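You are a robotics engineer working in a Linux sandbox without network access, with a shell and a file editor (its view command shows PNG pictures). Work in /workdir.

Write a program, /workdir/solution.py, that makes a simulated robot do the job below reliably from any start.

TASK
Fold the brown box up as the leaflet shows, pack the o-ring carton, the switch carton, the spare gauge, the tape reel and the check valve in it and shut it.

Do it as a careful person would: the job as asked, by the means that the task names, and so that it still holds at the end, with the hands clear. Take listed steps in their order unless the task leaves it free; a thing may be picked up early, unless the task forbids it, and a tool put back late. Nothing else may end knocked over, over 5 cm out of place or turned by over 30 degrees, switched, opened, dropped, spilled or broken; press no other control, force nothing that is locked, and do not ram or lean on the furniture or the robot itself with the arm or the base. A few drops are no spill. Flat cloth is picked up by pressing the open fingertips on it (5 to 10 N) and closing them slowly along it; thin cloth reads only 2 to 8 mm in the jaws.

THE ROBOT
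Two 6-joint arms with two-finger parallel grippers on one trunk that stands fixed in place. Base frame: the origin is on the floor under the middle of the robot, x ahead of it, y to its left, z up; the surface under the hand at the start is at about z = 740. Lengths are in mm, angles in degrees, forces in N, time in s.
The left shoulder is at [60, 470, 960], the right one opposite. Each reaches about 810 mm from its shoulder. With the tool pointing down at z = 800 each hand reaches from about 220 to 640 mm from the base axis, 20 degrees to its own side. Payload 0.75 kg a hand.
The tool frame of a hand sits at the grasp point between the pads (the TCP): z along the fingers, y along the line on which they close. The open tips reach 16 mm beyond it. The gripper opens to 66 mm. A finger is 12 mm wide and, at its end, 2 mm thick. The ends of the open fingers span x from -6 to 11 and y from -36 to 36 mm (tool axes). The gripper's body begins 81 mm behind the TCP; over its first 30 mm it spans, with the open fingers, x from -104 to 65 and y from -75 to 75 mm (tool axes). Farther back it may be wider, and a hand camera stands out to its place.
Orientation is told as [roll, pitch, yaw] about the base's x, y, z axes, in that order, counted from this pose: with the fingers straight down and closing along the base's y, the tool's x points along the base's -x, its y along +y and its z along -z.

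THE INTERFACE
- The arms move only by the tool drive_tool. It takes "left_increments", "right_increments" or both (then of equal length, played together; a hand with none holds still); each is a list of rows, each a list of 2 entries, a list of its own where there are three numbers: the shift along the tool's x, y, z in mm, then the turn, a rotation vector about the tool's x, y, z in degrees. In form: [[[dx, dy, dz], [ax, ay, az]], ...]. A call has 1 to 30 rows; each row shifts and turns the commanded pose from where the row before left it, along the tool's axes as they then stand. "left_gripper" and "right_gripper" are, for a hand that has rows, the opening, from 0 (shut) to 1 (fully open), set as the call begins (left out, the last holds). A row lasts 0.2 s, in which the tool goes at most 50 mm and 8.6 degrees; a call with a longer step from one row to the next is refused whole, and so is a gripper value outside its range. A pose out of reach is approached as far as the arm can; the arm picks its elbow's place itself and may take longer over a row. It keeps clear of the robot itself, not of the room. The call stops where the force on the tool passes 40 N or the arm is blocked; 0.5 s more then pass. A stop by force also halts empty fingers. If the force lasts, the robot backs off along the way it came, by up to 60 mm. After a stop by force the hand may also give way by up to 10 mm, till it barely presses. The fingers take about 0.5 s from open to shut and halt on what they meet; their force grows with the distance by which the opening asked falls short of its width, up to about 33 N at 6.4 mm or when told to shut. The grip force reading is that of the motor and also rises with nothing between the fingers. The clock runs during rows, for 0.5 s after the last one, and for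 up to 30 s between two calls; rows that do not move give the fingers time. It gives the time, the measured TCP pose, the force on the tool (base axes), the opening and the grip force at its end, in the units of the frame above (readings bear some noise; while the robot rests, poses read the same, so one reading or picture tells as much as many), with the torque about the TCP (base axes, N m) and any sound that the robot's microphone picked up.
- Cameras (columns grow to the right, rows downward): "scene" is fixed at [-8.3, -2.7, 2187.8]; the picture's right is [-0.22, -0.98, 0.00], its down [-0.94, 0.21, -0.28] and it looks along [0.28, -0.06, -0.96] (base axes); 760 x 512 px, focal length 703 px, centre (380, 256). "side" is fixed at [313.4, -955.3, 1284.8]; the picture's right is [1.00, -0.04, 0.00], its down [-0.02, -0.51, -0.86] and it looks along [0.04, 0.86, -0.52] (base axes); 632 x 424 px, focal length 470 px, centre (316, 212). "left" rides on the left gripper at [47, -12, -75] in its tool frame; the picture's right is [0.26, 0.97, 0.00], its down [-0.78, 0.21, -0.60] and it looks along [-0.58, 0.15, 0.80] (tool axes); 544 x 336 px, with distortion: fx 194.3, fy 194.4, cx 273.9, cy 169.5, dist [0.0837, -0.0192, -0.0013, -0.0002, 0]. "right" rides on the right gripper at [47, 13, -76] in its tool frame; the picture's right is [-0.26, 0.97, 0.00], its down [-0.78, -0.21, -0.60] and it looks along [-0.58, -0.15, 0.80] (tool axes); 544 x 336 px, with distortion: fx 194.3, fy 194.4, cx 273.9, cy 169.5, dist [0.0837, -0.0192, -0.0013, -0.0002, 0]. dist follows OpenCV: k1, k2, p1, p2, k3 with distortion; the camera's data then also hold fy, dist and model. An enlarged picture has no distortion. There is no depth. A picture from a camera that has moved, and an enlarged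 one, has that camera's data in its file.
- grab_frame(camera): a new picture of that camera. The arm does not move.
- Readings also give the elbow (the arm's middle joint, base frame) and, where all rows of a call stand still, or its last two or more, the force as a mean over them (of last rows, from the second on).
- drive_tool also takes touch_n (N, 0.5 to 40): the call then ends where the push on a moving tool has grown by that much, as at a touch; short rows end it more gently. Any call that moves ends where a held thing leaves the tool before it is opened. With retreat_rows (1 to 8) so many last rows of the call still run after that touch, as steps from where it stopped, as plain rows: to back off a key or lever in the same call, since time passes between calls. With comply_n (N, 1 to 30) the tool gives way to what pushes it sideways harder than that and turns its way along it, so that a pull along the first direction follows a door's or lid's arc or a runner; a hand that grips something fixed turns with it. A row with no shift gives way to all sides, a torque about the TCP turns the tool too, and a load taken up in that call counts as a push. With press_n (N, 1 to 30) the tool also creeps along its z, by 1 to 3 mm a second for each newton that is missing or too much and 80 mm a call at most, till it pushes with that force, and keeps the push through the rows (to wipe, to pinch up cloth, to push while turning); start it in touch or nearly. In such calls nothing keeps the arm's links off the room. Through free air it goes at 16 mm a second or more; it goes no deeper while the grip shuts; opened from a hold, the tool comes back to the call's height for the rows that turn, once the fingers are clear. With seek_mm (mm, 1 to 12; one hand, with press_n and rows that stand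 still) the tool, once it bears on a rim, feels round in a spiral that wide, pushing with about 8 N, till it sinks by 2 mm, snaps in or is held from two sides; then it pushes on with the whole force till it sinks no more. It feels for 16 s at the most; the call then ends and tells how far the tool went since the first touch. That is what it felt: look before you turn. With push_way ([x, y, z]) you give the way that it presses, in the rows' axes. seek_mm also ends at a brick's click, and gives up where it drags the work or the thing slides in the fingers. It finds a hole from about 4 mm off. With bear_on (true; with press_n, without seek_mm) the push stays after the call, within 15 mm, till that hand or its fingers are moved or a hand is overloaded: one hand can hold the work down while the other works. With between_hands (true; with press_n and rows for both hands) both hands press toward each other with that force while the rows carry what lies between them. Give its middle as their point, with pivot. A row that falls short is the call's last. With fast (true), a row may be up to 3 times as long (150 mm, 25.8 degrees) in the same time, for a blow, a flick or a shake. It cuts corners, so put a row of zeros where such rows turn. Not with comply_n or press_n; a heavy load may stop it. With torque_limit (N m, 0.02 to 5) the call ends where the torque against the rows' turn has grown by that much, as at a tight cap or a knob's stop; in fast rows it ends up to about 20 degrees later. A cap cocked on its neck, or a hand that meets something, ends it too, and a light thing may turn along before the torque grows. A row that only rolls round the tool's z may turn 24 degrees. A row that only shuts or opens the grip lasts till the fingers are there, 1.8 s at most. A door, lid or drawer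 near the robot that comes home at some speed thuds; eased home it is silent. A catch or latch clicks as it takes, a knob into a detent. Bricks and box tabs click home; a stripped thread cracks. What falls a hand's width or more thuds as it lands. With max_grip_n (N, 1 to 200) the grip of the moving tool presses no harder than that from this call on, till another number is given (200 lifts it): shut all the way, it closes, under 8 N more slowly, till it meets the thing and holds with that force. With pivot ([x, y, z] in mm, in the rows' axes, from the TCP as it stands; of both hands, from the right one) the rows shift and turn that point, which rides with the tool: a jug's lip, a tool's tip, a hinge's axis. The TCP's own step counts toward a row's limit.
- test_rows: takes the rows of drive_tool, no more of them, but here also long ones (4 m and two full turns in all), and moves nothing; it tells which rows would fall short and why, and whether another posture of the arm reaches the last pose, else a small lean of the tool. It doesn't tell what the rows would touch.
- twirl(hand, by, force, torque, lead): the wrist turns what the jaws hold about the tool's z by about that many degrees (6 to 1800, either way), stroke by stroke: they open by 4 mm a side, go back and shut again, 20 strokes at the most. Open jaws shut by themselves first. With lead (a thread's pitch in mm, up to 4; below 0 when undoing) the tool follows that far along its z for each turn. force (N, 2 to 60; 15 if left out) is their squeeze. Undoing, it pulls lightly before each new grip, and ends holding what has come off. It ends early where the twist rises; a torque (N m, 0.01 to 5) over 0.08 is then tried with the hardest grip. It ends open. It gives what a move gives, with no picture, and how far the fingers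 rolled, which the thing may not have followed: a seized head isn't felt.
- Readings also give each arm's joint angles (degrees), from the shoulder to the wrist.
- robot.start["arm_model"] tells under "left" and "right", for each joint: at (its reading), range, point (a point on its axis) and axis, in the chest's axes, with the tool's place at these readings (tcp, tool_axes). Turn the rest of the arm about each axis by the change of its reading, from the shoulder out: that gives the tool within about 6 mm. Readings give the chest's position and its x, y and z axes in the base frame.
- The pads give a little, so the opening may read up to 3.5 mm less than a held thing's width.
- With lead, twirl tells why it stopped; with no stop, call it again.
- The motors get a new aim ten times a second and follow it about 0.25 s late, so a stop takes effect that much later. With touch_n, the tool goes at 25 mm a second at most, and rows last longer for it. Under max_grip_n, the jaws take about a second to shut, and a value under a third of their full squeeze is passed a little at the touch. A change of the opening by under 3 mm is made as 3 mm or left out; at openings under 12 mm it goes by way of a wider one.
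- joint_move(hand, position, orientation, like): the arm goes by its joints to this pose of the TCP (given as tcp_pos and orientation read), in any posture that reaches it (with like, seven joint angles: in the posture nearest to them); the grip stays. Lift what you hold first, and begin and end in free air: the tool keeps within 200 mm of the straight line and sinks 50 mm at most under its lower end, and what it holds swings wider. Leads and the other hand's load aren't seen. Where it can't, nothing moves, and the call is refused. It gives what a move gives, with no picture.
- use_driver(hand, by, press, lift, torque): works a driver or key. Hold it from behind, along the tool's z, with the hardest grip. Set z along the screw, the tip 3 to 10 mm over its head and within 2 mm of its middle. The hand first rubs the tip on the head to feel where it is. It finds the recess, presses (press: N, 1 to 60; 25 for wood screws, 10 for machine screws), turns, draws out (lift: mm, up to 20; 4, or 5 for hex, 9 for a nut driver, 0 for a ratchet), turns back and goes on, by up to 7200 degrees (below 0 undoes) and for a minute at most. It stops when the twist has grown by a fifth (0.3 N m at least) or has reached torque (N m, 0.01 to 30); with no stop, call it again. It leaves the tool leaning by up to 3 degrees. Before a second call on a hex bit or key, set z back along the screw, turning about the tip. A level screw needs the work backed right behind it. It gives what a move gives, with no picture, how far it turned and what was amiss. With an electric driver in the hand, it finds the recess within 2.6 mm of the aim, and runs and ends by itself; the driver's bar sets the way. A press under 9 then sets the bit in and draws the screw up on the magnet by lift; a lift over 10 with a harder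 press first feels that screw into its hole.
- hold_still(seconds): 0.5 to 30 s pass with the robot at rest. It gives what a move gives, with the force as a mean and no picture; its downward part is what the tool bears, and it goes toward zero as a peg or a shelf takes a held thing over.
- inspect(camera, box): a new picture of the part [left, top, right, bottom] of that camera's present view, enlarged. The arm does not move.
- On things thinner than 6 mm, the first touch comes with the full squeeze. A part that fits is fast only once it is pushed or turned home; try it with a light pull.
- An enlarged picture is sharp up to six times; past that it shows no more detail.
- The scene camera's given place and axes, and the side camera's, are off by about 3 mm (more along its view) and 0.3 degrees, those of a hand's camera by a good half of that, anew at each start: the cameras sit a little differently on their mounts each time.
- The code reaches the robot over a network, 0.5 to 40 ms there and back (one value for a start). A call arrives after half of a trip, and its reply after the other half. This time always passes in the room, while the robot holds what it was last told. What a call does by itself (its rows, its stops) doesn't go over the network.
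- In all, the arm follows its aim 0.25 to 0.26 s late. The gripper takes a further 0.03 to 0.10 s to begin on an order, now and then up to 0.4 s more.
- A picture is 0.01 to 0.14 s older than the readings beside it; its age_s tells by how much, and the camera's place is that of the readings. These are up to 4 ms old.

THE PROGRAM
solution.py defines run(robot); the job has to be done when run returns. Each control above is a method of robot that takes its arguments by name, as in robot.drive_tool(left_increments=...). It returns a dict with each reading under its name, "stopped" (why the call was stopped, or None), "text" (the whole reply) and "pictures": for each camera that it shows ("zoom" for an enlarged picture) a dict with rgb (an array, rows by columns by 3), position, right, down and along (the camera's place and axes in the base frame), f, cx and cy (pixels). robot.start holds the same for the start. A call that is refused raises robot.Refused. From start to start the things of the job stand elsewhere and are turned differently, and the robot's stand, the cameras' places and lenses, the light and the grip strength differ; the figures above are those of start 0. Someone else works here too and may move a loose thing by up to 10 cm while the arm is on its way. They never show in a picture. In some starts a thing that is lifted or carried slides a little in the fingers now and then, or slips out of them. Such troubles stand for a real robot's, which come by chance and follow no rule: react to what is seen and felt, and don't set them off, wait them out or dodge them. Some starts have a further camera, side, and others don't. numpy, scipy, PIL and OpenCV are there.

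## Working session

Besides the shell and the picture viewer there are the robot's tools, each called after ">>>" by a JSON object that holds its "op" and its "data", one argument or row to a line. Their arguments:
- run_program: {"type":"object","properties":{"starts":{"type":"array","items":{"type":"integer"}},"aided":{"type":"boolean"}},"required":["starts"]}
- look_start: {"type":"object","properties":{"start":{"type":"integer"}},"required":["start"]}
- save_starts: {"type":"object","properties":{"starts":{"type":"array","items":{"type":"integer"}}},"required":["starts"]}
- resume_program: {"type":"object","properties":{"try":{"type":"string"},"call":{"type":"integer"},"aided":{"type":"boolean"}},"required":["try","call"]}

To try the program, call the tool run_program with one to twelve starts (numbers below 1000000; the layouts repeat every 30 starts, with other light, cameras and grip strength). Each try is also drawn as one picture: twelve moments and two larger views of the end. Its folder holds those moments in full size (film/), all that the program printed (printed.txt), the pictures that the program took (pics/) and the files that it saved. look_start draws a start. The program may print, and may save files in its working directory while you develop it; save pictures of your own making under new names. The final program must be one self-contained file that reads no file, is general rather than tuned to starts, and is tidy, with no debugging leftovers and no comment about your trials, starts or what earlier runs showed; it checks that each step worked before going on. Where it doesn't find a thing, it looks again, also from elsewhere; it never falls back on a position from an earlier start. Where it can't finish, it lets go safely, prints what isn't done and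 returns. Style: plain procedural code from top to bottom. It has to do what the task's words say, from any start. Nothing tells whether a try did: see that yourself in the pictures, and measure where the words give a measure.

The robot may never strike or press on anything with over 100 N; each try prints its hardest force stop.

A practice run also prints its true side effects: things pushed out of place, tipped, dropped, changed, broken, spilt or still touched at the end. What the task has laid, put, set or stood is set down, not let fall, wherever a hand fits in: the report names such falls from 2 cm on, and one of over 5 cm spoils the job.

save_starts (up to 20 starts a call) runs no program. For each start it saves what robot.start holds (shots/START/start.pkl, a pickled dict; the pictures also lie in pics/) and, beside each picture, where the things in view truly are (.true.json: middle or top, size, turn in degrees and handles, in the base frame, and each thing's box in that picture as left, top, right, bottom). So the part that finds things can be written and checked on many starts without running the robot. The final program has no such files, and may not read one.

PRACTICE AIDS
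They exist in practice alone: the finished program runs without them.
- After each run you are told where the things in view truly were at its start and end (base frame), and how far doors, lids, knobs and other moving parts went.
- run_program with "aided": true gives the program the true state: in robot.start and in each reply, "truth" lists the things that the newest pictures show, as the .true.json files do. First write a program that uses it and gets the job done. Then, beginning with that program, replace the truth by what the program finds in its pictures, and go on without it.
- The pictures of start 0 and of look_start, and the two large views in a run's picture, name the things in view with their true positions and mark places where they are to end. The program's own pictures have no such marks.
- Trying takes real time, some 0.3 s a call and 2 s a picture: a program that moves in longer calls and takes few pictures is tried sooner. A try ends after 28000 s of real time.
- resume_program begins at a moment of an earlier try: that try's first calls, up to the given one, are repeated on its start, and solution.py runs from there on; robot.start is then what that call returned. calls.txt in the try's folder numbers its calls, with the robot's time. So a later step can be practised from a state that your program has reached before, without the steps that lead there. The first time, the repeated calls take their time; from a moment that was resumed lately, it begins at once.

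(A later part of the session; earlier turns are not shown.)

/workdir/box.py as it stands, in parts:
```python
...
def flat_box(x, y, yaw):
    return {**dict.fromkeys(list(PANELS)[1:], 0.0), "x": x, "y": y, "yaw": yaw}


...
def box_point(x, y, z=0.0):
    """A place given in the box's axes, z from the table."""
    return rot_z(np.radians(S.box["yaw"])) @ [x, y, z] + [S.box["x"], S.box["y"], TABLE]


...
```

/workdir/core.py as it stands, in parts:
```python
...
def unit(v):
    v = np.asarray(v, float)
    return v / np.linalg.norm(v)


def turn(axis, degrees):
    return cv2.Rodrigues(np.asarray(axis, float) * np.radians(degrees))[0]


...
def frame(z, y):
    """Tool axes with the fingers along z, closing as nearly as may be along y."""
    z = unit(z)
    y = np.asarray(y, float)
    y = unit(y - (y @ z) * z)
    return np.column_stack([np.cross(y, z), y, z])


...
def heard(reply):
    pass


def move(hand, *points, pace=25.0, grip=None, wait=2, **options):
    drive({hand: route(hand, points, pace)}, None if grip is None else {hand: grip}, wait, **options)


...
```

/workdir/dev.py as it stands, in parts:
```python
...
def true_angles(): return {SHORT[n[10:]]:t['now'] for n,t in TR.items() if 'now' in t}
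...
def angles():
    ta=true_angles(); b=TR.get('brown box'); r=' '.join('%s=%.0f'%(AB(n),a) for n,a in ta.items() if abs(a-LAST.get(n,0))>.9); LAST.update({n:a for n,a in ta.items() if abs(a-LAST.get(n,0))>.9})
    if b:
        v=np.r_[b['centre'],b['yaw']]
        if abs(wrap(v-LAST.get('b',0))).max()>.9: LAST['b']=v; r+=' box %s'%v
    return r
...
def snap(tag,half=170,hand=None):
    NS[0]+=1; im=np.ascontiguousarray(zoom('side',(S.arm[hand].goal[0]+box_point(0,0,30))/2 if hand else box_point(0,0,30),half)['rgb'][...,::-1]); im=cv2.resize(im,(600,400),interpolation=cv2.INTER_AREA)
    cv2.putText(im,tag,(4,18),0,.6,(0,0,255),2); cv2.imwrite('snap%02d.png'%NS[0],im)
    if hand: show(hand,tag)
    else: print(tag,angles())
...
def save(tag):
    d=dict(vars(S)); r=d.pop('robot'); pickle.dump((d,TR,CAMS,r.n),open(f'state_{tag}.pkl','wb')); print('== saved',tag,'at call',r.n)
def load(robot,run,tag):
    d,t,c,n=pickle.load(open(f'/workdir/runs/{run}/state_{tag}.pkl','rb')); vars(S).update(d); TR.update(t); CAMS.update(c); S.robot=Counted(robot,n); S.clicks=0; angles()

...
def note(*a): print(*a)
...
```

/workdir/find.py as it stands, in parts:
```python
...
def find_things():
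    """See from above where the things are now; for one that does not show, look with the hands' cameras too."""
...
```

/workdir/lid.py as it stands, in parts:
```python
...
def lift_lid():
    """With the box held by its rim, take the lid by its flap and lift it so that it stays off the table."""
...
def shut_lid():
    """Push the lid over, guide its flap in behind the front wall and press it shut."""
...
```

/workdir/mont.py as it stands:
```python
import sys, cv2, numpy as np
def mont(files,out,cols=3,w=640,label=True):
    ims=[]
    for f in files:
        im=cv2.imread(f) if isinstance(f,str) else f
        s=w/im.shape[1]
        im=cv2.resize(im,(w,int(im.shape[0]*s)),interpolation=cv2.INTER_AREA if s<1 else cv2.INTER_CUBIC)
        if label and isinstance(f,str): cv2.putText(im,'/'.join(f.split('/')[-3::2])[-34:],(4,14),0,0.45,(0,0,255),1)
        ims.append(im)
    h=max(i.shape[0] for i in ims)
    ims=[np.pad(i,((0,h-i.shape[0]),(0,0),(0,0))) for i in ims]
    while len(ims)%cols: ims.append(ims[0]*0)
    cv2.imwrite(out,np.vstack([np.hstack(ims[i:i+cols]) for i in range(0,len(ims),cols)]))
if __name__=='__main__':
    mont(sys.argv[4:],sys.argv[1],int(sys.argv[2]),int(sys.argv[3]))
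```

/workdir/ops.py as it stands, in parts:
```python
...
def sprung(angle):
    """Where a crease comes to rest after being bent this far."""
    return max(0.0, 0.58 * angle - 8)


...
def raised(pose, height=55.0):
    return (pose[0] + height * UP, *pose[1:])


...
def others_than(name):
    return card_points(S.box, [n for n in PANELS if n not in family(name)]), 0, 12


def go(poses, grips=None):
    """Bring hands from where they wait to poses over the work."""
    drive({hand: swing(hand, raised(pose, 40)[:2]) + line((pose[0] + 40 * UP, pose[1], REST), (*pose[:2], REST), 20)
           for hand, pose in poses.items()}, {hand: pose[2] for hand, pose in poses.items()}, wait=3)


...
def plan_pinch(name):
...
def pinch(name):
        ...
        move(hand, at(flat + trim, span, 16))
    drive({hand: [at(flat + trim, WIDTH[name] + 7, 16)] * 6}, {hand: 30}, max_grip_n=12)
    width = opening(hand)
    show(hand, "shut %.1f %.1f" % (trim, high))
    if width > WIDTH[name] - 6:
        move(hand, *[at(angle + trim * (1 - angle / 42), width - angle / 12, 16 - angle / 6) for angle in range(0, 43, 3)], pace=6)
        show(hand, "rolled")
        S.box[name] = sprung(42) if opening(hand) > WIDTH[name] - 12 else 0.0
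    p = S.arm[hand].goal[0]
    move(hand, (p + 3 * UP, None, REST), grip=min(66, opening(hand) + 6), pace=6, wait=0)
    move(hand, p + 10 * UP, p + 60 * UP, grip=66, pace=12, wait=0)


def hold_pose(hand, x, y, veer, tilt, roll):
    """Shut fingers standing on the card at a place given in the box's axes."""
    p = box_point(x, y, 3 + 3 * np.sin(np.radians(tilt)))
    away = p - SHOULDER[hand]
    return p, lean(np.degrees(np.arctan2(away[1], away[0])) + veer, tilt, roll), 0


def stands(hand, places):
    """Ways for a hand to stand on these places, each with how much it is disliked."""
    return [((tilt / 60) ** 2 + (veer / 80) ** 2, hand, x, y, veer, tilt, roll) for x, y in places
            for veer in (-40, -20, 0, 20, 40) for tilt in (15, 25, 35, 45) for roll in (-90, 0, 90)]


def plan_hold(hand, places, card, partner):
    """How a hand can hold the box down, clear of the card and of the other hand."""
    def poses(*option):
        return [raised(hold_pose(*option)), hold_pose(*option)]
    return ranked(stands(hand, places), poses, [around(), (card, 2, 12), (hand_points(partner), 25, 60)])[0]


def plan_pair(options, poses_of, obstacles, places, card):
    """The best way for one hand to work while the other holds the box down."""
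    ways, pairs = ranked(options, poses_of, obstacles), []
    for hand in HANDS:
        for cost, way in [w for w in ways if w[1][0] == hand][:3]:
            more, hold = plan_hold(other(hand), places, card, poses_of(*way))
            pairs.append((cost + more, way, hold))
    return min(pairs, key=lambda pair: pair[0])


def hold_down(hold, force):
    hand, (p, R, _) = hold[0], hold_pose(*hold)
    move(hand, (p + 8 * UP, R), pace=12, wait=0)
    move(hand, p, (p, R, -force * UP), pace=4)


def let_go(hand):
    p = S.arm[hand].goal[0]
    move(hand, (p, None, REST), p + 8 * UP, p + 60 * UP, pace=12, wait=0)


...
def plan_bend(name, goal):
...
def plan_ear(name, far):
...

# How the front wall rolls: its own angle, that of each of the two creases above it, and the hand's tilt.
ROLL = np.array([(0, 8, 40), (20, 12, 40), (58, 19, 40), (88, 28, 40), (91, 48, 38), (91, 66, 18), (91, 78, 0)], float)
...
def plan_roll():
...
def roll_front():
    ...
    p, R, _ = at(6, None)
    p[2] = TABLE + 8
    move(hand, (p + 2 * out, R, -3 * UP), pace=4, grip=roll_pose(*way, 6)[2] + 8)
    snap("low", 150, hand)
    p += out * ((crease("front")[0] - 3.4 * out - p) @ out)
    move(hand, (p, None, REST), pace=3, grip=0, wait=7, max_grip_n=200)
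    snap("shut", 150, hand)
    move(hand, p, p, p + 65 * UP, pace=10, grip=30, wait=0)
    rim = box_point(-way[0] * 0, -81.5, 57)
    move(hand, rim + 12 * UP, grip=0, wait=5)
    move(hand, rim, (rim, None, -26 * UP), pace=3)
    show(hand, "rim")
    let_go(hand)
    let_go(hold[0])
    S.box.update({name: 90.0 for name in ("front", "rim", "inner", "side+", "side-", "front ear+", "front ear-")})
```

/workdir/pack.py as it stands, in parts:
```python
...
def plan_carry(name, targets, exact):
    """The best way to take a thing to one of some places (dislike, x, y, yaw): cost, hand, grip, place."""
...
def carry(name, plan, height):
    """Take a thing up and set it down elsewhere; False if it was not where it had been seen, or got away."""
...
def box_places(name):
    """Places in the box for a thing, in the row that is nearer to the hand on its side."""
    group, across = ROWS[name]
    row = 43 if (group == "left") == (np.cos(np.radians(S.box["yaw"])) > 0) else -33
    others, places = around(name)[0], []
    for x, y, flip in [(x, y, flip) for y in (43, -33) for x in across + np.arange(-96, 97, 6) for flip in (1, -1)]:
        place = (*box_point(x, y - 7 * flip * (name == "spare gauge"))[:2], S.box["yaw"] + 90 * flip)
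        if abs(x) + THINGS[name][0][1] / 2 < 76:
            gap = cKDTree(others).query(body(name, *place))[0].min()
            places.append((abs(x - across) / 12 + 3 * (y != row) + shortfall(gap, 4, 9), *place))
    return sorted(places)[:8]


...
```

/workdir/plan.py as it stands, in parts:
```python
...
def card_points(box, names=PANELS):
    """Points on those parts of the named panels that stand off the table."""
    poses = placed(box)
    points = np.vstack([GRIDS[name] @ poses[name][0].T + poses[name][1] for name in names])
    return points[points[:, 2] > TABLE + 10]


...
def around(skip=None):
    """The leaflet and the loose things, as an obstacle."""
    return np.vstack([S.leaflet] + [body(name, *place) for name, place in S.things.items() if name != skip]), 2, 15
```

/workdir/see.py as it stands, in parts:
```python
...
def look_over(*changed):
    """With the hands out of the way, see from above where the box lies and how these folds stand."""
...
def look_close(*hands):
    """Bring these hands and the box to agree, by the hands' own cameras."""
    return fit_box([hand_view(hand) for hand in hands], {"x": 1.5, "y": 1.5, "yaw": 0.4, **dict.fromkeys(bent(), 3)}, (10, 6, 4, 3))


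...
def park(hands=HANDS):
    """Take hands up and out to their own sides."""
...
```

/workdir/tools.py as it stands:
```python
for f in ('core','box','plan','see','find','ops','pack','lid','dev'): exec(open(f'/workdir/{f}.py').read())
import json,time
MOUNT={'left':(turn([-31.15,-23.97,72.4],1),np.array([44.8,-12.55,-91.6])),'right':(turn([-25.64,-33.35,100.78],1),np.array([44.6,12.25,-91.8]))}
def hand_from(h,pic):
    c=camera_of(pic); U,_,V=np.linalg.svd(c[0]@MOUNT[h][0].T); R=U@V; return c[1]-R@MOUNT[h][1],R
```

View /workdir/v/a.png

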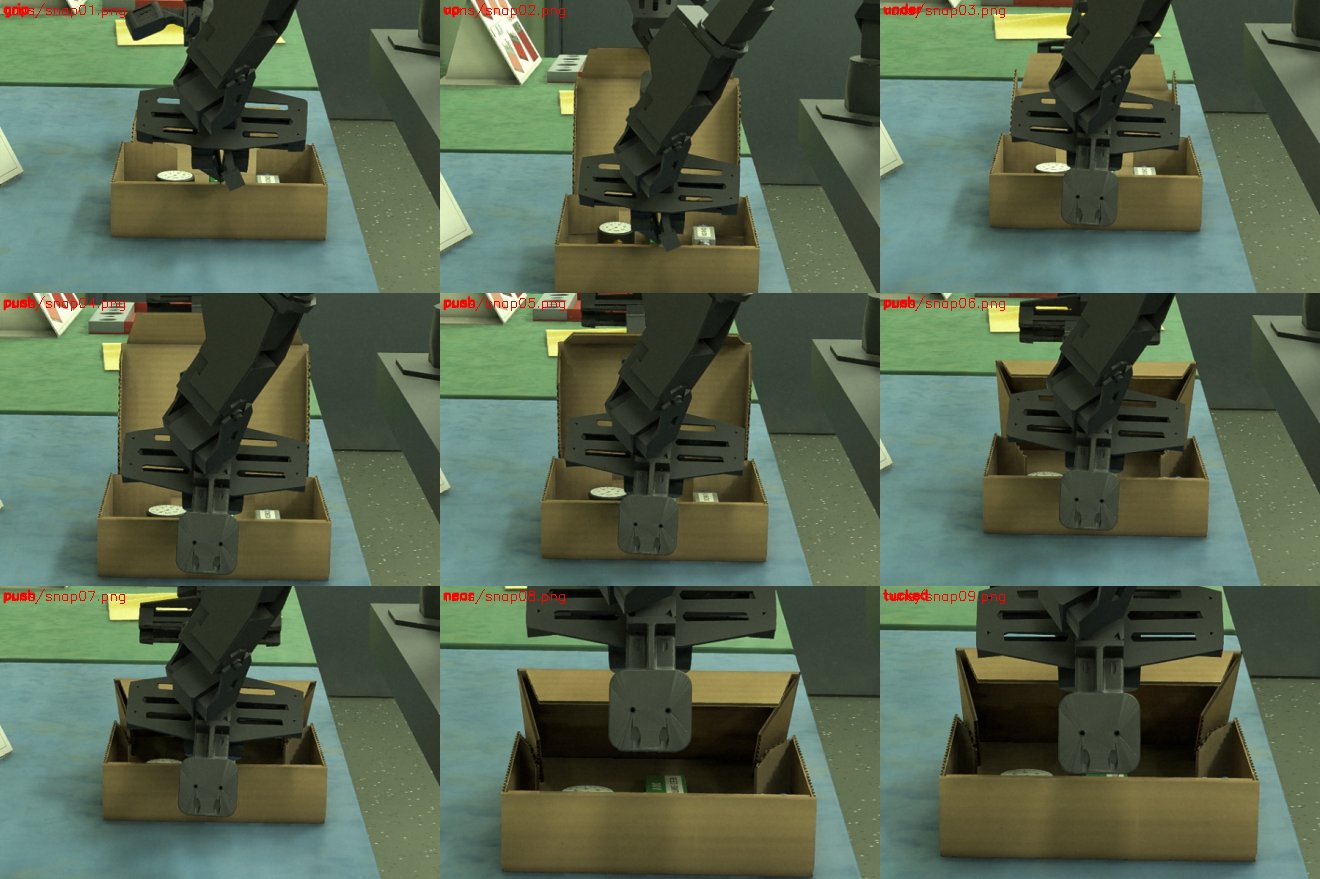

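```bash
cd /workdir
python3 - <<'EOF'
s=open('ops.py').read()
a=s.index("    p = S.arm[hand].goal[0]\n    move(hand, grip=0, wait=4, max_grip_n=10)"); b=s.index("# How the front wall rolls")
s=s[:a]+'''    p = S.arm[hand].goal[0]
    move(hand, grip=16, wait=2)
    move(hand, p + 6 * UP, p + 60 * UP, pace=12, wait=0)
    let_go(hold[0])
    S.box.update({name: sprung(far), side: 90.0})


def squeeze_pose(name, tilt, flip, angle, gap):
    """One finger behind an ear that stands at an angle, the other so far outside the side wall."""
    sx, sy = np.sign(GRIDS[name].mean(0)[:2])
    inside, along = 47 * np.sin(np.radians(angle)) + 1.5, 47 * np.cos(np.radians(angle))
    width, across = min(66, inside + 1.5 + gap), unit(box_point(1, 0) - box_point(0, 0))
    p = box_point(sx * (101.5 - inside + width / 2), sy * (83.25 + along + 10 + max(0.0, -sy * tilt) / 4), 32)
    return p, turn(across, -tilt) @ frame(-UP, flip * across), width


def plan_squeeze(name):
    def poses(hand, *way):
        path = [squeeze_pose(name, *way, angle, gap) for angle, gap in ((50, 20), (120, 20), (175, 0))]
        return [raised(path[0])] + path
    options = [((tilt / 25) ** 2, hand, tilt, flip) for hand in HANDS for tilt in range(-24, 25, 8) for flip in (1, -1)]
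    card = np.vstack([card_points({**S.box, name: angle}) for angle in (90, 130)])
    return plan_pair(options, poses, [around(), others_than(PANELS[name][0])], [(x, y) for x in (-55, 0, 55) for y in (-55, 0, 55)], card)


def squeeze_ear(name):
    """With the box held down, squeeze an ear flat against its side wall, so that it comes to rest square."""
    cost, (hand, *way), hold = plan_squeeze(name)
    note("squeeze", name, round(cost, 2), hand, way, hold)
    first = S.box[name] - 25
    go({hand: raised(squeeze_pose(name, *way, first, 30), 50), hold[0]: raised(hold_pose(*hold), 70)})
    look_close(hand)
    hold_down(hold, 12)
    move(hand, *[squeeze_pose(name, *way, angle, 30)[:2] for angle in np.linspace(first, 120, 8)], pace=8, wait=0)
    for angle, gap in ((128, 16), (136, 11), (145, 7), (154, 4), (164, 2), (178, 0), (165, 0), (152, 0), (138, 0), (120, 0), (85, 2)):
        p, R, width = squeeze_pose(name, *way, angle, gap)
        move(hand, (p, R), pace=5, grip=width, wait=7 if width < 12 else 1, max_grip_n=10)
        if angle in (145, 178, 120):
            snap(str(angle), 150, hand)
    move(hand, squeeze_pose(name, *way, 75, 12)[0], grip=squeeze_pose(name, *way, 75, 12)[2], pace=5)
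    let_go(hand)
    let_go(hold[0])
    S.box[name] = 93.0


'''+s[b:]
s=s.replace("    rim = box_point(-way[0] * 0, -81.5, 57)","    rim = box_point(0, -81.5, 57)")
open('ops.py','w').write(s)
s=open('pack.py').read()
s=s.replace('row = 43 if','row = 39 if').replace('for y in (43, -33)','for y in (39, -35)').replace('else -33','else -35').replace("y - 7 * flip","y - 5 * flip")
open('pack.py','w').write(s)
EOF
cat > solution.py <<'EOF'
for f in ('core','box','plan','see','find','ops','pack','lid','dev'): exec(open(f'/workdir/{f}.py').read())
def run(robot):
    load(robot,'054_start11','station')
    for n in ('back ear+','back ear-'):
        S.box[n]=80; squeeze_ear(n); look_over(n); print(angles())
    save('squeezed')
    for n in THINGS:
        for _ in range(3):
            if carry(n,plan_carry(n,box_places(n),True),72): break
            find_things()
    look_over(); print(true_angles()); save('packed')
EOF
```

```text
(no output)
```

>>> {"op": "resume_program", "data": {
  "try": "054_start11",
  "call": 475,
  "aided": true
}}

```text
start 11: the program ran to its end; ended at 1392 s after 152 calls; force stops 0; side effects: none; picture: runs/057_start11/film.png
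truly, at the start (base frame, mm): brown box middle [451.0, 29.0, 741.0], turned 180.0 degrees; o-ring carton middle [356.0, 317.0, 750.0], turned 5.0 degrees; brown box inside top [451.0, 27.0, 743.0], turned 180.0 degrees; switch carton middle [476.0, -413.0, 750.0], turned 175.0 degrees; spare gauge middle [365.0, -374.0, 751.0], turned -156.0 degrees; tape reel middle [500.0, 465.0, 748.0], turned 98.0 degrees; check valve middle [576.0, -376.0, 750.0], turned -162.0 degrees; brown box right front ear middle [324.0, 142.0, 741.0], turned to -0.0 degrees (shut 90.0, open 0.0); brown box right side middle [323.0, 29.0, 741.0], turned to 0.0 degrees (shut 90.0, open 0.0); brown box front wall middle [452.0, 142.0, 741.0], turned to -0.0 degrees (shut 90.0, open 0.0); brown box right back ear middle [323.0, -83.0, 741.0], turned to 0.0 degrees (shut 90.0, open 0.0); brown box right lid wing middle [333.0, -195.0, 741.0], turned to 0.0 degrees (shut 90.0, open 0.0); brown box wall top middle [452.0, 172.0, 741.0], turned to -0.0 degrees (shut 90.0, open 0.0); brown box inner wall middle [452.0, 201.0, 741.0], turned to -0.0 degrees (shut 90.0, open 0.0); brown box back wall middle [451.0, -85.0, 741.0], turned to -0.0 degrees (shut 90.0, open 0.0); brown box lid middle [450.0, -193.0, 741.0], turned to 0.0 degrees (shut 90.0, open 0.0)
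truly, at the end (base frame, mm): brown box middle [389.0, 21.0, 741.0], turned -179.0 degrees; o-ring carton middle [349.0, 58.0, 753.0], turned 92.0 degrees; brown box inside top [389.0, 20.0, 743.0], turned -179.0 degrees; switch carton middle [384.0, -19.0, 753.0], turned 91.0 degrees; spare gauge middle [435.0, -16.0, 754.0], turned -177.0 degrees; tape reel middle [425.0, 56.0, 751.0], turned -171.0 degrees; check valve middle [337.0, -23.0, 753.0], turned 90.0 degrees; brown box lid flap middle [396.0, -292.0, 761.0], turned to 60.4 degrees (shut 90.0, open 0.0)
truly, parts that move: brown box right front ear turns from 90 (shut) to 0 (open) degrees: -0 at the start, -0 to 89.6 on the way, 89.6 at the end; brown box right side turns from 90 (shut) to 0 (open) degrees: 0 at the start, 0 to 89.4 on the way, 89.3 at the end; brown box front wall turns from 90 (shut) to 0 (open) degrees: -0 at the start, -0 to 89.5 on the way, 89.5 at the end; brown box right back ear turns from 90 (shut) to 0 (open) degrees: 0 at the start, 0 to 172 on the way, 94.9 at the end; brown box right lid wing turns from 90 (shut) to 0 (open) degrees: 0 at the start, 0 to 92.3 on the way, 92.2 at the end; brown box wall top turns from 90 (shut) to 0 (open) degrees: -0 at the start, -0 to 91.4 on the way, 91.1 at the end; brown box inner wall turns from 90 (shut) to 0 (open) degrees: -0 at the start, -0 to 88.1 on the way, 88.1 at the end; brown box back wall turns from 90 (shut) to 0 (open) degrees: -0 at the start, -0.5 to 0.1 on the way, 0 at the end
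r- 1.34 right [24, -1] ('left', 55, 0, -20, 15, -90)
look04 r 32 [ 0.   0.1  0.   0.2 -0.  -0. ] err [-2.4  1.7  0.7] 
145 r d [ 1.2 -1.3  0.8] rot [-0.2  0.2 -0. ] F [-2.2 -2.3  0.8] w 36.5 0.1 | BE-=142
178 r d [-1.3 -0.2  0. ] rot [-0.4  0.2  0.4] F [-7.  -5.7  2.1] w 7.8 13.2 | BE-=172
120 r d [0.5 0.8 1.6] rot [ 0.  -0.3  0.2] F [ 5.4  3.6 -2.4] w 43.5 0.3 | BE-=117
look05 s 141 [] err [-2.6  2.6  0.7] 
look06 ss 192 [] err [-2.6  2.7  0.7] 
BE-=96 box [ 389.   21.  741. -179.]
== saved squeezed at call 534
carry tape reel 0.0 left (0, 0, 0, 0) [421.4  59.7  91.7]
  seen 0.95 [ 0.2 -0.5] 0
gripped l d [ 1.6 -0.3  0.6] rot [-0.  -0.2  0.4] F [ 2.5  0.  -0.4] w 50.5 14.6 | 
over l d [ 0.9 -1.7  1.7] rot [-0.3 -0.3  0.3] F [-3.5  4.   0.1] w 50.5 13.6 | 
down l d [ 0.7  1.3 -0.7] rot [-0.2  0.  -0. ] F [-0.4 -0.2  4.7] w 50.5 13.3 | 
carry o-ring carton 0.0 left (0, 0, 0, 0) [347.4  57.6  91.7]
  seen 0.9 [-0.5  0.2] 0
gripped l d [-2.1 -0.4 -1. ] rot [0.3 0.1 0.1] F [-0.2  0.2  1.3] w 38.9 15.6 | 
over l d [-1.9 -2.1  2.1] rot [-0.2 -0.5  0.1] F [-2.7  3.6  0.1] w 38.9 15.4 | 
down l d [-0.5  0.4 -1.4] rot [0.3 0.2 0.1] F [0.2 0.3 3.4] w 38.9 15.0 | 
carry spare gauge 0.19 right (180, 10, 0, 0) [433.7 -18.9  91.7]
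  seen 0.9 [ 0.2 -2. ] 6
gripped r d [-0.6 -1.1 -0.9] rot [0.  0.1 0. ] F [0.3 0.  4.1] w 41.0 14.7 | 
over r d [ 1.4 -0.5 -0.4] rot [-0.3 -0.1 -0. ] F [-4.7 -5.4 -0.4] w 41.0 14.4 | 
down r d [-0.8 -2.3 -2.1] rot [-0.2  0.   0.1] F [-0.2 -0.7  3.6] w 41.0 14.6 | 
carry switch carton 0.47 right (180, 0, 0, 0) [381.6 -15.4  91.7]
  seen 0.91 [ 0.2 -1.2] -2
gripped r d [-2.4  0.5  0.2] rot [-0.2  0.4  0.2] F [-0.2 -0.2  1.9] w 29.2 15.9 | 
over r d [-2.2  0.6  0.2] rot [-0.1 -0.2  0.7] F [-3.5 -5.2 -0.2] w 29.2 16.1 | 
down r d [-0.1  2.1  8.1] rot [ 0.5 -0.3  0.3] F [-2.4 -4.1 12.3] w 29.2 16.1 | 
carry check valve 0.58 right (180, 0, 0, 0) [335.6 -16.8  91.7]
  seen 0.88 [ 0.2 -0.5] 0
gripped r d [ 0.7  1.1 -0.6] rot [ 0.2 -0.2 -0. ] F [-3.  -0.6  1. ] w 23.2 15.0 | 
over r d [-1.4 -0.  -2.7] rot [0.1 0.1 0.1] F [ 0.8  0.6 -0.3] w 23.2 15.0 | 
down r d [-0.8 -3.8 -1.2] rot [-0.6  0.6 -0.5] F [-1.4 -2.4  0.3] w 23.2 15.0 | 
look07 s 147 [] err [-2.7  2.7  0.7] 
look08 s 143 [] err [-2.7  2.8  0.7] 
{'front ear+': 89.6, 'side+': 89.3, 'front': 89.5, 'back ear+': 94.9, 'wing+': 92.2, 'rim': 91.1, 'inner': 88.1, 'back': 0.0, 'lid': -0.0, 'flap': 60.4, 'front ear-': 89.6, 'side-': 89.3, 'wing-': 91.4, 'back ear-': 95.8}
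== saved packed at call 627
```

```bash
cd /workdir
cat > solution.py <<'EOF'
for f in ('core','box','plan','see','find','ops','pack','lid','dev'): exec(open(f'/workdir/{f}.py').read())
def run(robot):
    load(robot,'057_start11','packed')
    S.things={}
    lift_lid(); look_over('back','lid','flap'); save('lifted'); print(angles())
    if S.box['back']+S.box['lid']<10: return
    shut_lid()
    park(); heard(S.robot.hold_still(seconds=5)); snap('final',150)
EOF
```

```text
(no output)
```

>>> {"op": "resume_program", "data": {
  "try": "057_start11",
  "call": 627,
  "aided": true
}}

```text
start 11: the program ran to its end; ended at 1514 s after 60 calls; force stops 0; side effects: none; picture: runs/058_start11/film.png
truly, at the start (base frame, mm): brown box middle [451.0, 29.0, 741.0], turned 180.0 degrees; o-ring carton middle [356.0, 317.0, 750.0], turned 5.0 degrees; brown box inside top [451.0, 27.0, 743.0], turned 180.0 degrees; switch carton middle [476.0, -413.0, 750.0], turned 175.0 degrees; spare gauge middle [365.0, -374.0, 751.0], turned -156.0 degrees; tape reel middle [500.0, 465.0, 748.0], turned 98.0 degrees; check valve middle [576.0, -376.0, 750.0], turned -162.0 degrees; brown box right front ear middle [324.0, 142.0, 741.0], turned to -0.0 degrees (shut 90.0, open 0.0); brown box right side middle [323.0, 29.0, 741.0], turned to 0.0 degrees (shut 90.0, open 0.0); brown box front wall middle [452.0, 142.0, 741.0], turned to -0.0 degrees (shut 90.0, open 0.0); brown box right back ear middle [323.0, -83.0, 741.0], turned to 0.0 degrees (shut 90.0, open 0.0); brown box right lid wing middle [333.0, -195.0, 741.0], turned to 0.0 degrees (shut 90.0, open 0.0); brown box wall top middle [452.0, 172.0, 741.0], turned to -0.0 degrees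 (shut 90.0, open 0.0); brown box inner wall middle [452.0, 201.0, 741.0], turned to -0.0 degrees (shut 90.0, open 0.0); brown box back wall middle [451.0, -85.0, 741.0], turned to -0.0 degrees (shut 90.0, open 0.0); brown box lid middle [450.0, -193.0, 741.0], turned to 0.0 degrees (shut 90.0, open 0.0)
truly, at the end (base frame, mm): brown box middle [389.0, 23.0, 741.0], turned -179.0 degrees; o-ring carton middle [349.0, 60.0, 753.0], turned 91.0 degrees; brown box inside top [389.0, 22.0, 743.0], turned -179.0 degrees; switch carton middle [384.0, -19.0, 753.0], turned 92.0 degrees; spare gauge middle [435.0, -14.0, 754.0], turned -177.0 degrees; tape reel middle [425.0, 58.0, 751.0], turned -171.0 degrees; check valve middle [337.0, -18.0, 753.0], turned 90.0 degrees
truly, parts that move: brown box right front ear turns from 90 (shut) to 0 (open) degrees: -0 at the start, -0 to -0 on the way, -0 at the end; brown box right side turns from 90 (shut) to 0 (open) degrees: 0 at the start, 0 to 89.4 on the way, 89.4 at the end; brown box front wall turns from 90 (shut) to 0 (open) degrees: -0 at the start, -0 to 89.7 on the way, 89.5 at the end; brown box right back ear turns from 90 (shut) to 0 (open) degrees: 0 at the start, 0 to 172 on the way, 89.5 at the end; brown box right lid wing turns from 90 (shut) to 0 (open) degrees: 0 at the start, 0 to 92.2 on the way, 92.2 at the end; brown box wall top turns from 90 (shut) to 0 (open) degrees: -0 at the start, -0 to 91.4 on the way, 90.9 at the end; brown box inner wall turns from 90 (shut) to 0 (open) degrees: -0 at the start, -0 to 88.3 on the way, 88.3 at the end; brown box back wall turns from 90 (shut) to 0 (open) degrees: -0 at the start, -0 to 90.7 on the way, 87.7 at the end
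lift 0.85 right [0, 0, 7, 1] ('left', 0, 50, 0)
look01 lr 78 [ 0.   0.1  0.1 -0.   0.   0.1 -0.   0.   0.  -0.1 -0.1  0. ] err [-2.6  3.   0.7] 
grip r d [0.5 0.5 0.1] rot [-0.1 -0.1  0.2] F [-1.9 -1.1  1.1] w 2.4 12.1 | flap=62
up r d [ 0.5 -2.   0.3] rot [ 0.1  0.1 -0.4] F [-4.1 -6.1 -0.6] w 2.4 12.5 | lid=13 flap=58 box [ 389.   21.  742. -179.]
look02 s 155 [] err [-2.3  2.5  0.5] back=16(0)
look03 ss 228 [] err [-2.1  2.3  0.4] back=17(0)
== saved lifted at call 649
lid=-1 flap=60 box [ 389.   21.  741. -179.]
lid 0.96 [0, 50, 0] [0, 50, 180]
look04 l 40 [ 0.   0.  -0.  -0.1 -0.  -0.1] err [-2.3  2.4  0.5] back=17(0)
under r d [-0.6 -1.1 -1.2] rot [-0.3 -0.2  0.2] F [-2.5 -1.1  1.3] w 0.0 25.5 | 
push r d [ 0.1 -0.8 -1. ] rot [-0.1  0.1 -0.1] F [-1.  -1.1 -2.7] w 0.0 25.8 | lid=10 box [ 389.   21.  742. -179.]
push r d [-0.4 -0.5 -0.6] rot [ 0.1  0.2 -0. ] F [-2.8 -3.4  0.8] w 0.0 25.6 | back=82
push r d [ 3.6 -1.2  3.2] rot [ 0.1 -0.4 -0.3] F [-1.7 -4.3  4.3] w 0.0 26.0 | back=91 lid=32 box [ 389.   21.  741. -179.]
push r d [ 3.7 -3.  -0.5] rot [-0.3 -0.7 -0.1] F [-2.3 -5.2  3.7] w 0.0 25.6 | lid=60
near l d [ 0.4 -0.  -0.5] rot [ 0.1 -0.1  0.1] F [ 1.3 -0.8  0.1] w 0.0 0.1 |  box [ 389.   23.  741. -179.]
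tucked l d [ 1.1 -0.9  1. ] rot [-0.5  0.5  0.7] F [-1.8  6.6  1.6] w 0.0 0.2 | back=86 lid=68 flap=115 BE-=94
 r d [ 2.5 -0.8 -0.3] rot [-0.3 -0.8  0.5] F [-1.9 -5.6  5.7] w 0.0 25.9 | 
in l d [-2.9 -4.4  2.4] rot [-0.6  0.3  0. ] F [0.5 1.9 1.3] w 0.0 0.1 | BE+=89 lid=78 flap=110 BE-=89
left r d [ 2.5 -1.1  2.6] rot [ 0.1 -0.5  0.2] F [-1.5 -3.1  4.9] w 0.0 26.1 | flap=92
pressed r d [ 1.6 -3.5 -2.5] rot [-1.4 -1.8  1.4] F [ 0.7  0.8 13.6] w 0.0 25.4 | back=88 lid=94 flap=85
end r d [-0.8 -0.2  0.3] rot [0.  0.1 0.4] F [ 0.  -0.5 -1.8] w 0.0 25.9 | 
final
```

```bash
cd /workdir; ls runs/058_start11/snap*; python3 mont.py v/a.png 3 440 runs/058_start11/snap0[6-9].png runs/058_start11/snap1*.png; tail -3 runs/058_start11/calls.txt | cut -c1-300
```

```text
runs/058_start11/snap01.png
runs/058_start11/snap02.png
runs/058_start11/snap03.png
runs/058_start11/snap04.png
runs/058_start11/snap05.png
runs/058_start11/snap06.png
runs/058_start11/snap07.png
runs/058_start11/snap08.png
runs/058_start11/snap09.png
runs/058_start11/snap10.png
runs/058_start11/snap11.png
runs/058_start11/snap12.png
runs/058_start11/snap13.png
runs/058_start11/snap14.png
685 1508.2 s joint_move
686 1513.7 s hold_still
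687 1513.7 s inspect
```

View /workdir/v/a.png

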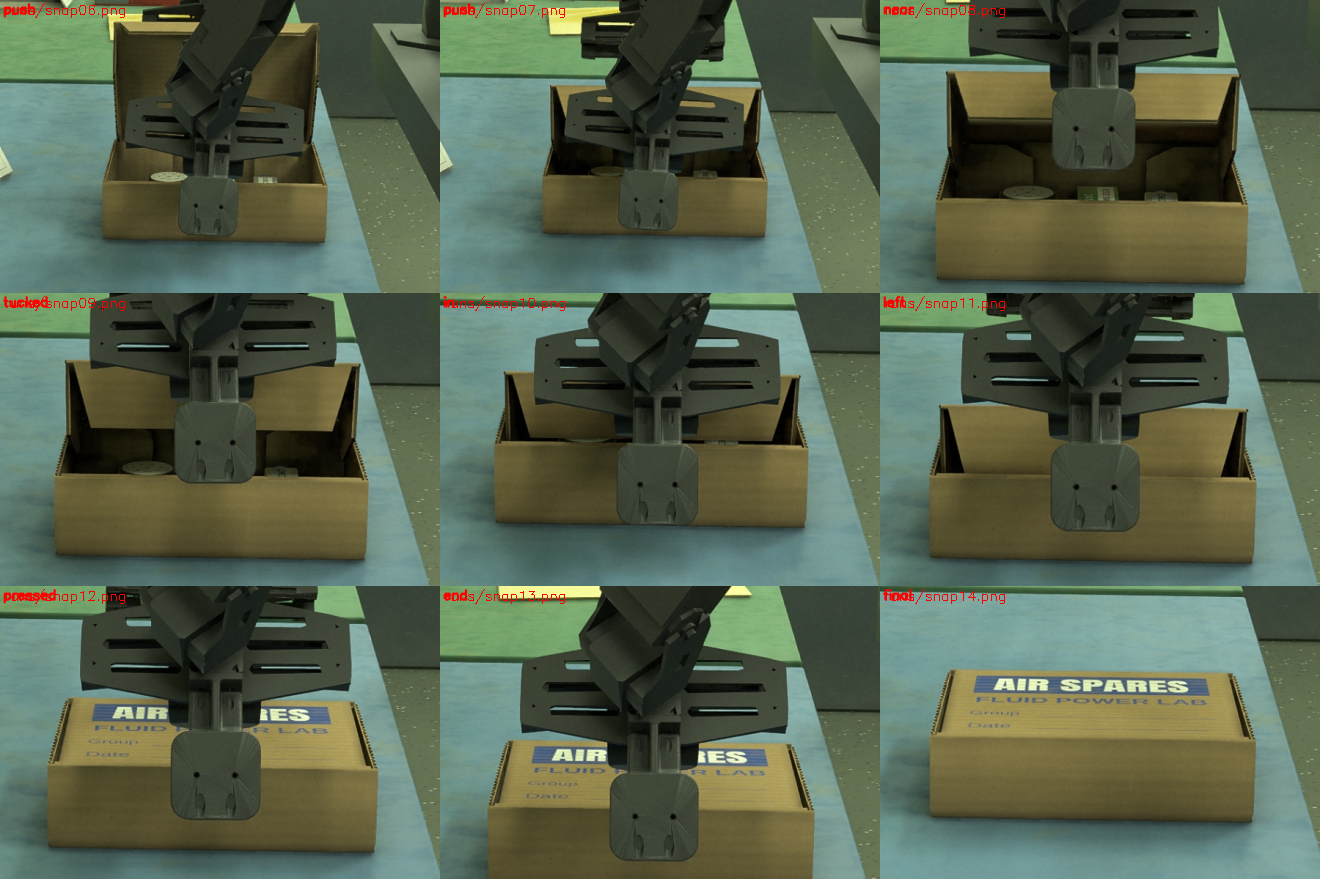

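```bash
cd /workdir
cat > t7.py <<'EOF'
exec(open('/workdir/tools.py').read())
import sys
S.leaflet=np.array([(595+.7*z,y,TABLE+z) for y in range(-200,300,10) for z in range(0,200,10)],float); S.things={}
UPS={'side+':92,'side-':92,**{n:-40 for n in PANELS if 'ear' in n}}
EARS={'side+':92,'side-':92,**{n:93 for n in PANELS if 'ear' in n}}
TRAY={**EARS,'front':90,'rim':90,'inner':90}
def at(x,y,yaw,st): S.box={**flat_box(x,y,yaw),**st}
def cost(op,x,y,yaw):
    k,n=op.split(':')
    if k=='pinch': at(x,y,yaw,{} if 'side' in n else EARS if n=='inner' else TRAY); return plan_pinch(n)[0]
    if k=='bend': at(x,y,yaw,{**({} if 'side' in n else TRAY),n:20}); return plan_bend(n,{n:166 if 'side' in n else 115 if n=='flap' else 170})[0]
    if k=='ear': at(x,y,yaw,UPS); return plan_ear(n,140)[0]
    if k=='squeeze': at(x,y,yaw,{**EARS,n:70}); return plan_squeeze(n)[0]
    if k=='roll': at(x,y,yaw,{**EARS,'inner':10}); return plan_roll()[0]
if __name__=='__main__':
    xs,ys,yaws=eval(sys.argv[1])
    for op in sys.argv[2:]:
        t0=time.time(); print(op,'y=',ys)
        for x in xs: print('  x',x,' | '.join(' '.join('%4.1f'%min(99,cost(op,x,y,yaw)) for y in ys) for yaw in yaws),flush=True)
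        print('  t %.0f'%(time.time()-t0))
EOF
export OMP_NUM_THREADS=1 OPENBLAS_NUM_THREADS=1
(timeout 550 python3 t7.py "((360,380,400),(-15,10,35),(170,180,190))" "squeeze:front ear+" "squeeze:front ear-" "squeeze:back ear+" "squeeze:back ear-" "ear:front ear-" "ear:back ear-" "roll:" "pinch:inner" > o1.txt &
timeout 550 python3 t7.py "((380,400,420,450,480),(10,50,90,130),(180,))" pinch:side+ bend:side+ pinch:side- bend:side- pinch:wing+ bend:wing+ pinch:wing- bend:wing- pinch:flap bend:flap > o2.txt; wait); cat o1.txt o2.txt
```

```text
squeeze:front ear+ y= (-15, 10, 35)
  x 360  0.8  0.8  0.7 |  0.8  0.8  0.9 |  1.5  1.4  1.4
  x 380  0.8  0.8  0.7 |  0.7  0.9  0.9 |  1.0  1.0  1.2
  x 400  0.8  0.8  0.8 |  0.8  0.8  0.9 |  0.9  0.9  1.1
  t 64
squeeze:front ear- y= (-15, 10, 35)
  x 360  1.1  0.8  0.6 |  0.9  0.7  0.6 |  0.7  0.7  0.7
  x 380  1.4  0.9  0.7 |  0.9  0.8  0.7 |  0.7  0.7  0.7
  x 400  2.4  1.4  0.9 |  1.2  0.8  0.8 |  0.8  0.7  0.6
  t 34
squeeze:back ear+ y= (-15, 10, 35)
  x 360  1.4  1.5  1.5 |  0.9  0.8  0.8 |  0.8  0.8  0.8
  x 380  1.0  1.0  1.0 |  1.0  0.7  0.8 |  0.9  0.8  0.8
  x 400  1.0  0.9  0.9 |  1.0  0.9  0.8 |  0.9  0.9  0.8
  t 71
squeeze:back ear- y= (-15, 10, 35)
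  x 360  0.7  0.7  0.7 |  0.7  0.8  0.9 |  0.8  1.0  1.4
  x 380  0.7  0.7  0.8 |  0.8  0.9  1.2 |  0.9  1.4  2.2
  x 400  0.7  0.8  0.9 |  0.8  1.1  1.5 |  1.4  2.1 29.1
  t 32
ear:front ear- y= (-15, 10, 35)
  x 360  1.8  1.2  0.7 |  0.9  0.6  0.5 |  0.6  0.5  0.6
  x 380 29.1  2.3  1.1 |  1.3  0.8  0.6 |  0.8  0.6  0.5
  x 400 39.2 30.6  2.4 | 12.6  1.1  0.6 |  1.1  0.8  0.6
  t 44
ear:back ear- y= (-15, 10, 35)
  x 360  0.6  0.6  0.7 |  0.6  0.8  1.3 |  1.0  1.6 29.8
  x 380  0.6  0.7  1.0 |  0.7  1.2 12.5 |  1.7 26.0 38.0
  x 400  0.7  1.0  1.8 |  1.0  2.8 35.9 | 25.8 38.5 42.3
  t 44
roll: y= (-15, 10, 35)
  x 360  0.8  0.9  0.9 |  1.0  1.1  1.1 |  1.4  1.4  1.4
  x 380  0.8  0.9  0.9 |  1.0  1.0  1.0 |  1.3  1.3  1.3
  x 400  0.8  0.8  0.8 |  0.9  1.0  1.0 |  1.2  1.2  1.3
  t 40
pinch:inner y= (-15, 10, 35)
  x 360  0.0  0.0  0.0 |  0.0  0.0  0.0 |  0.0  0.0  0.0
  x 380  0.2  0.0  0.0 |  0.2  0.0  0.0 |  0.2  0.0  0.0
  x 400  0.4  0.1  0.0 |  0.5  0.0  0.0 |  0.6  0.0  0.0
  t 2
pinch:side+ y= (10, 50, 90, 130)
  x 380 11.0 10.9 10.9 10.9
  x 400  0.2  0.1  0.0  0.0
  x 420  0.2  0.1  0.0  0.0
  x 450  0.4  0.2  0.1  0.0
  x 480  1.5  0.4  0.2  0.1
  t 3
bend:side+ y= (10, 50, 90, 130)
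  x 380  1.4  1.4  1.2  1.2
  x 400  1.4  1.3  1.2  1.1
  x 420  1.3  1.2  1.1  1.2
  x 450  1.3  1.1  1.1  1.3
  x 480  1.0  1.0  1.1 18.0
  t 54
pinch:side- y= (10, 50, 90, 130)
  x 380  2.2  1.0  0.7  0.5
  x 400  4.2  1.8  0.9  0.7
  x 420 40.6 13.0  1.7  1.1
  x 450 63.9 59.2 34.7 19.6
  x 480 75.3 70.7 66.8 63.0
  t 2
bend:side- y= (10, 50, 90, 130)
  x 380  0.8  0.9  1.1  1.1
  x 400  0.9  0.8  1.1  1.0
  x 420  1.1  0.8  0.9  0.9
  x 450 13.6 12.9 12.5 12.4
  x 480 51.4 21.7 20.4 19.9
  t 25
pinch:wing+ y= (10, 50, 90, 130)
  x 380  0.8  0.8  0.8  0.8
  x 400  0.0  0.0  0.0  0.0
  x 420  0.0  0.0  0.0  0.0
  x 450  0.0  0.0  0.0  0.0
  x 480  0.0  0.0  0.0  0.2
  t 2
bend:wing+ y= (10, 50, 90, 130)
  x 380 18.3 17.6  1.4  1.1
  x 400 18.4 18.1  1.4  1.2
  x 420 19.0 18.4  1.7  1.3
  x 450 22.7 18.5 19.0  1.4
  x 480 32.2 19.6 19.2 18.6
  t 29
pinch:wing- y= (10, 50, 90, 130)
  x 380  0.6  0.5  0.4  0.5
  x 400  0.6  0.6  0.6  1.0
  x 420  0.8  0.8  0.9  2.1
  x 450  1.2 14.8 28.0 54.3
  x 480 12.7 43.8 63.8 67.6
  t 2
bend:wing- y= (10, 50, 90, 130)
  x 380  1.8  1.6  1.6  1.3
  x 400  1.6  1.4  1.2  1.3
  x 420  1.7  1.1  1.1  1.0
  x 450  2.3  1.1  1.3  1.3
  x 480  2.2  1.1 19.0 19.2
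  t 16
pinch:flap y= (10, 50, 90, 130)
  x 380  0.0  0.0  0.0  0.0
  x 400  0.0  0.0  0.0  0.0
  x 420  0.0  0.0  0.0  0.0
  x 450  0.0  0.0  0.0  0.1
  x 480  0.0  0.0  0.1  0.2
  t 1
bend:flap y= (10, 50, 90, 130)
  x 380  1.5  1.3  1.1  1.1
  x 400  1.4  1.1  1.1  1.1
  x 420  1.5  1.1  1.1  1.2
  x 450  2.6  1.0  1.0  1.1
  x 480  2.3  1.3  1.0  1.1
  t 16
```

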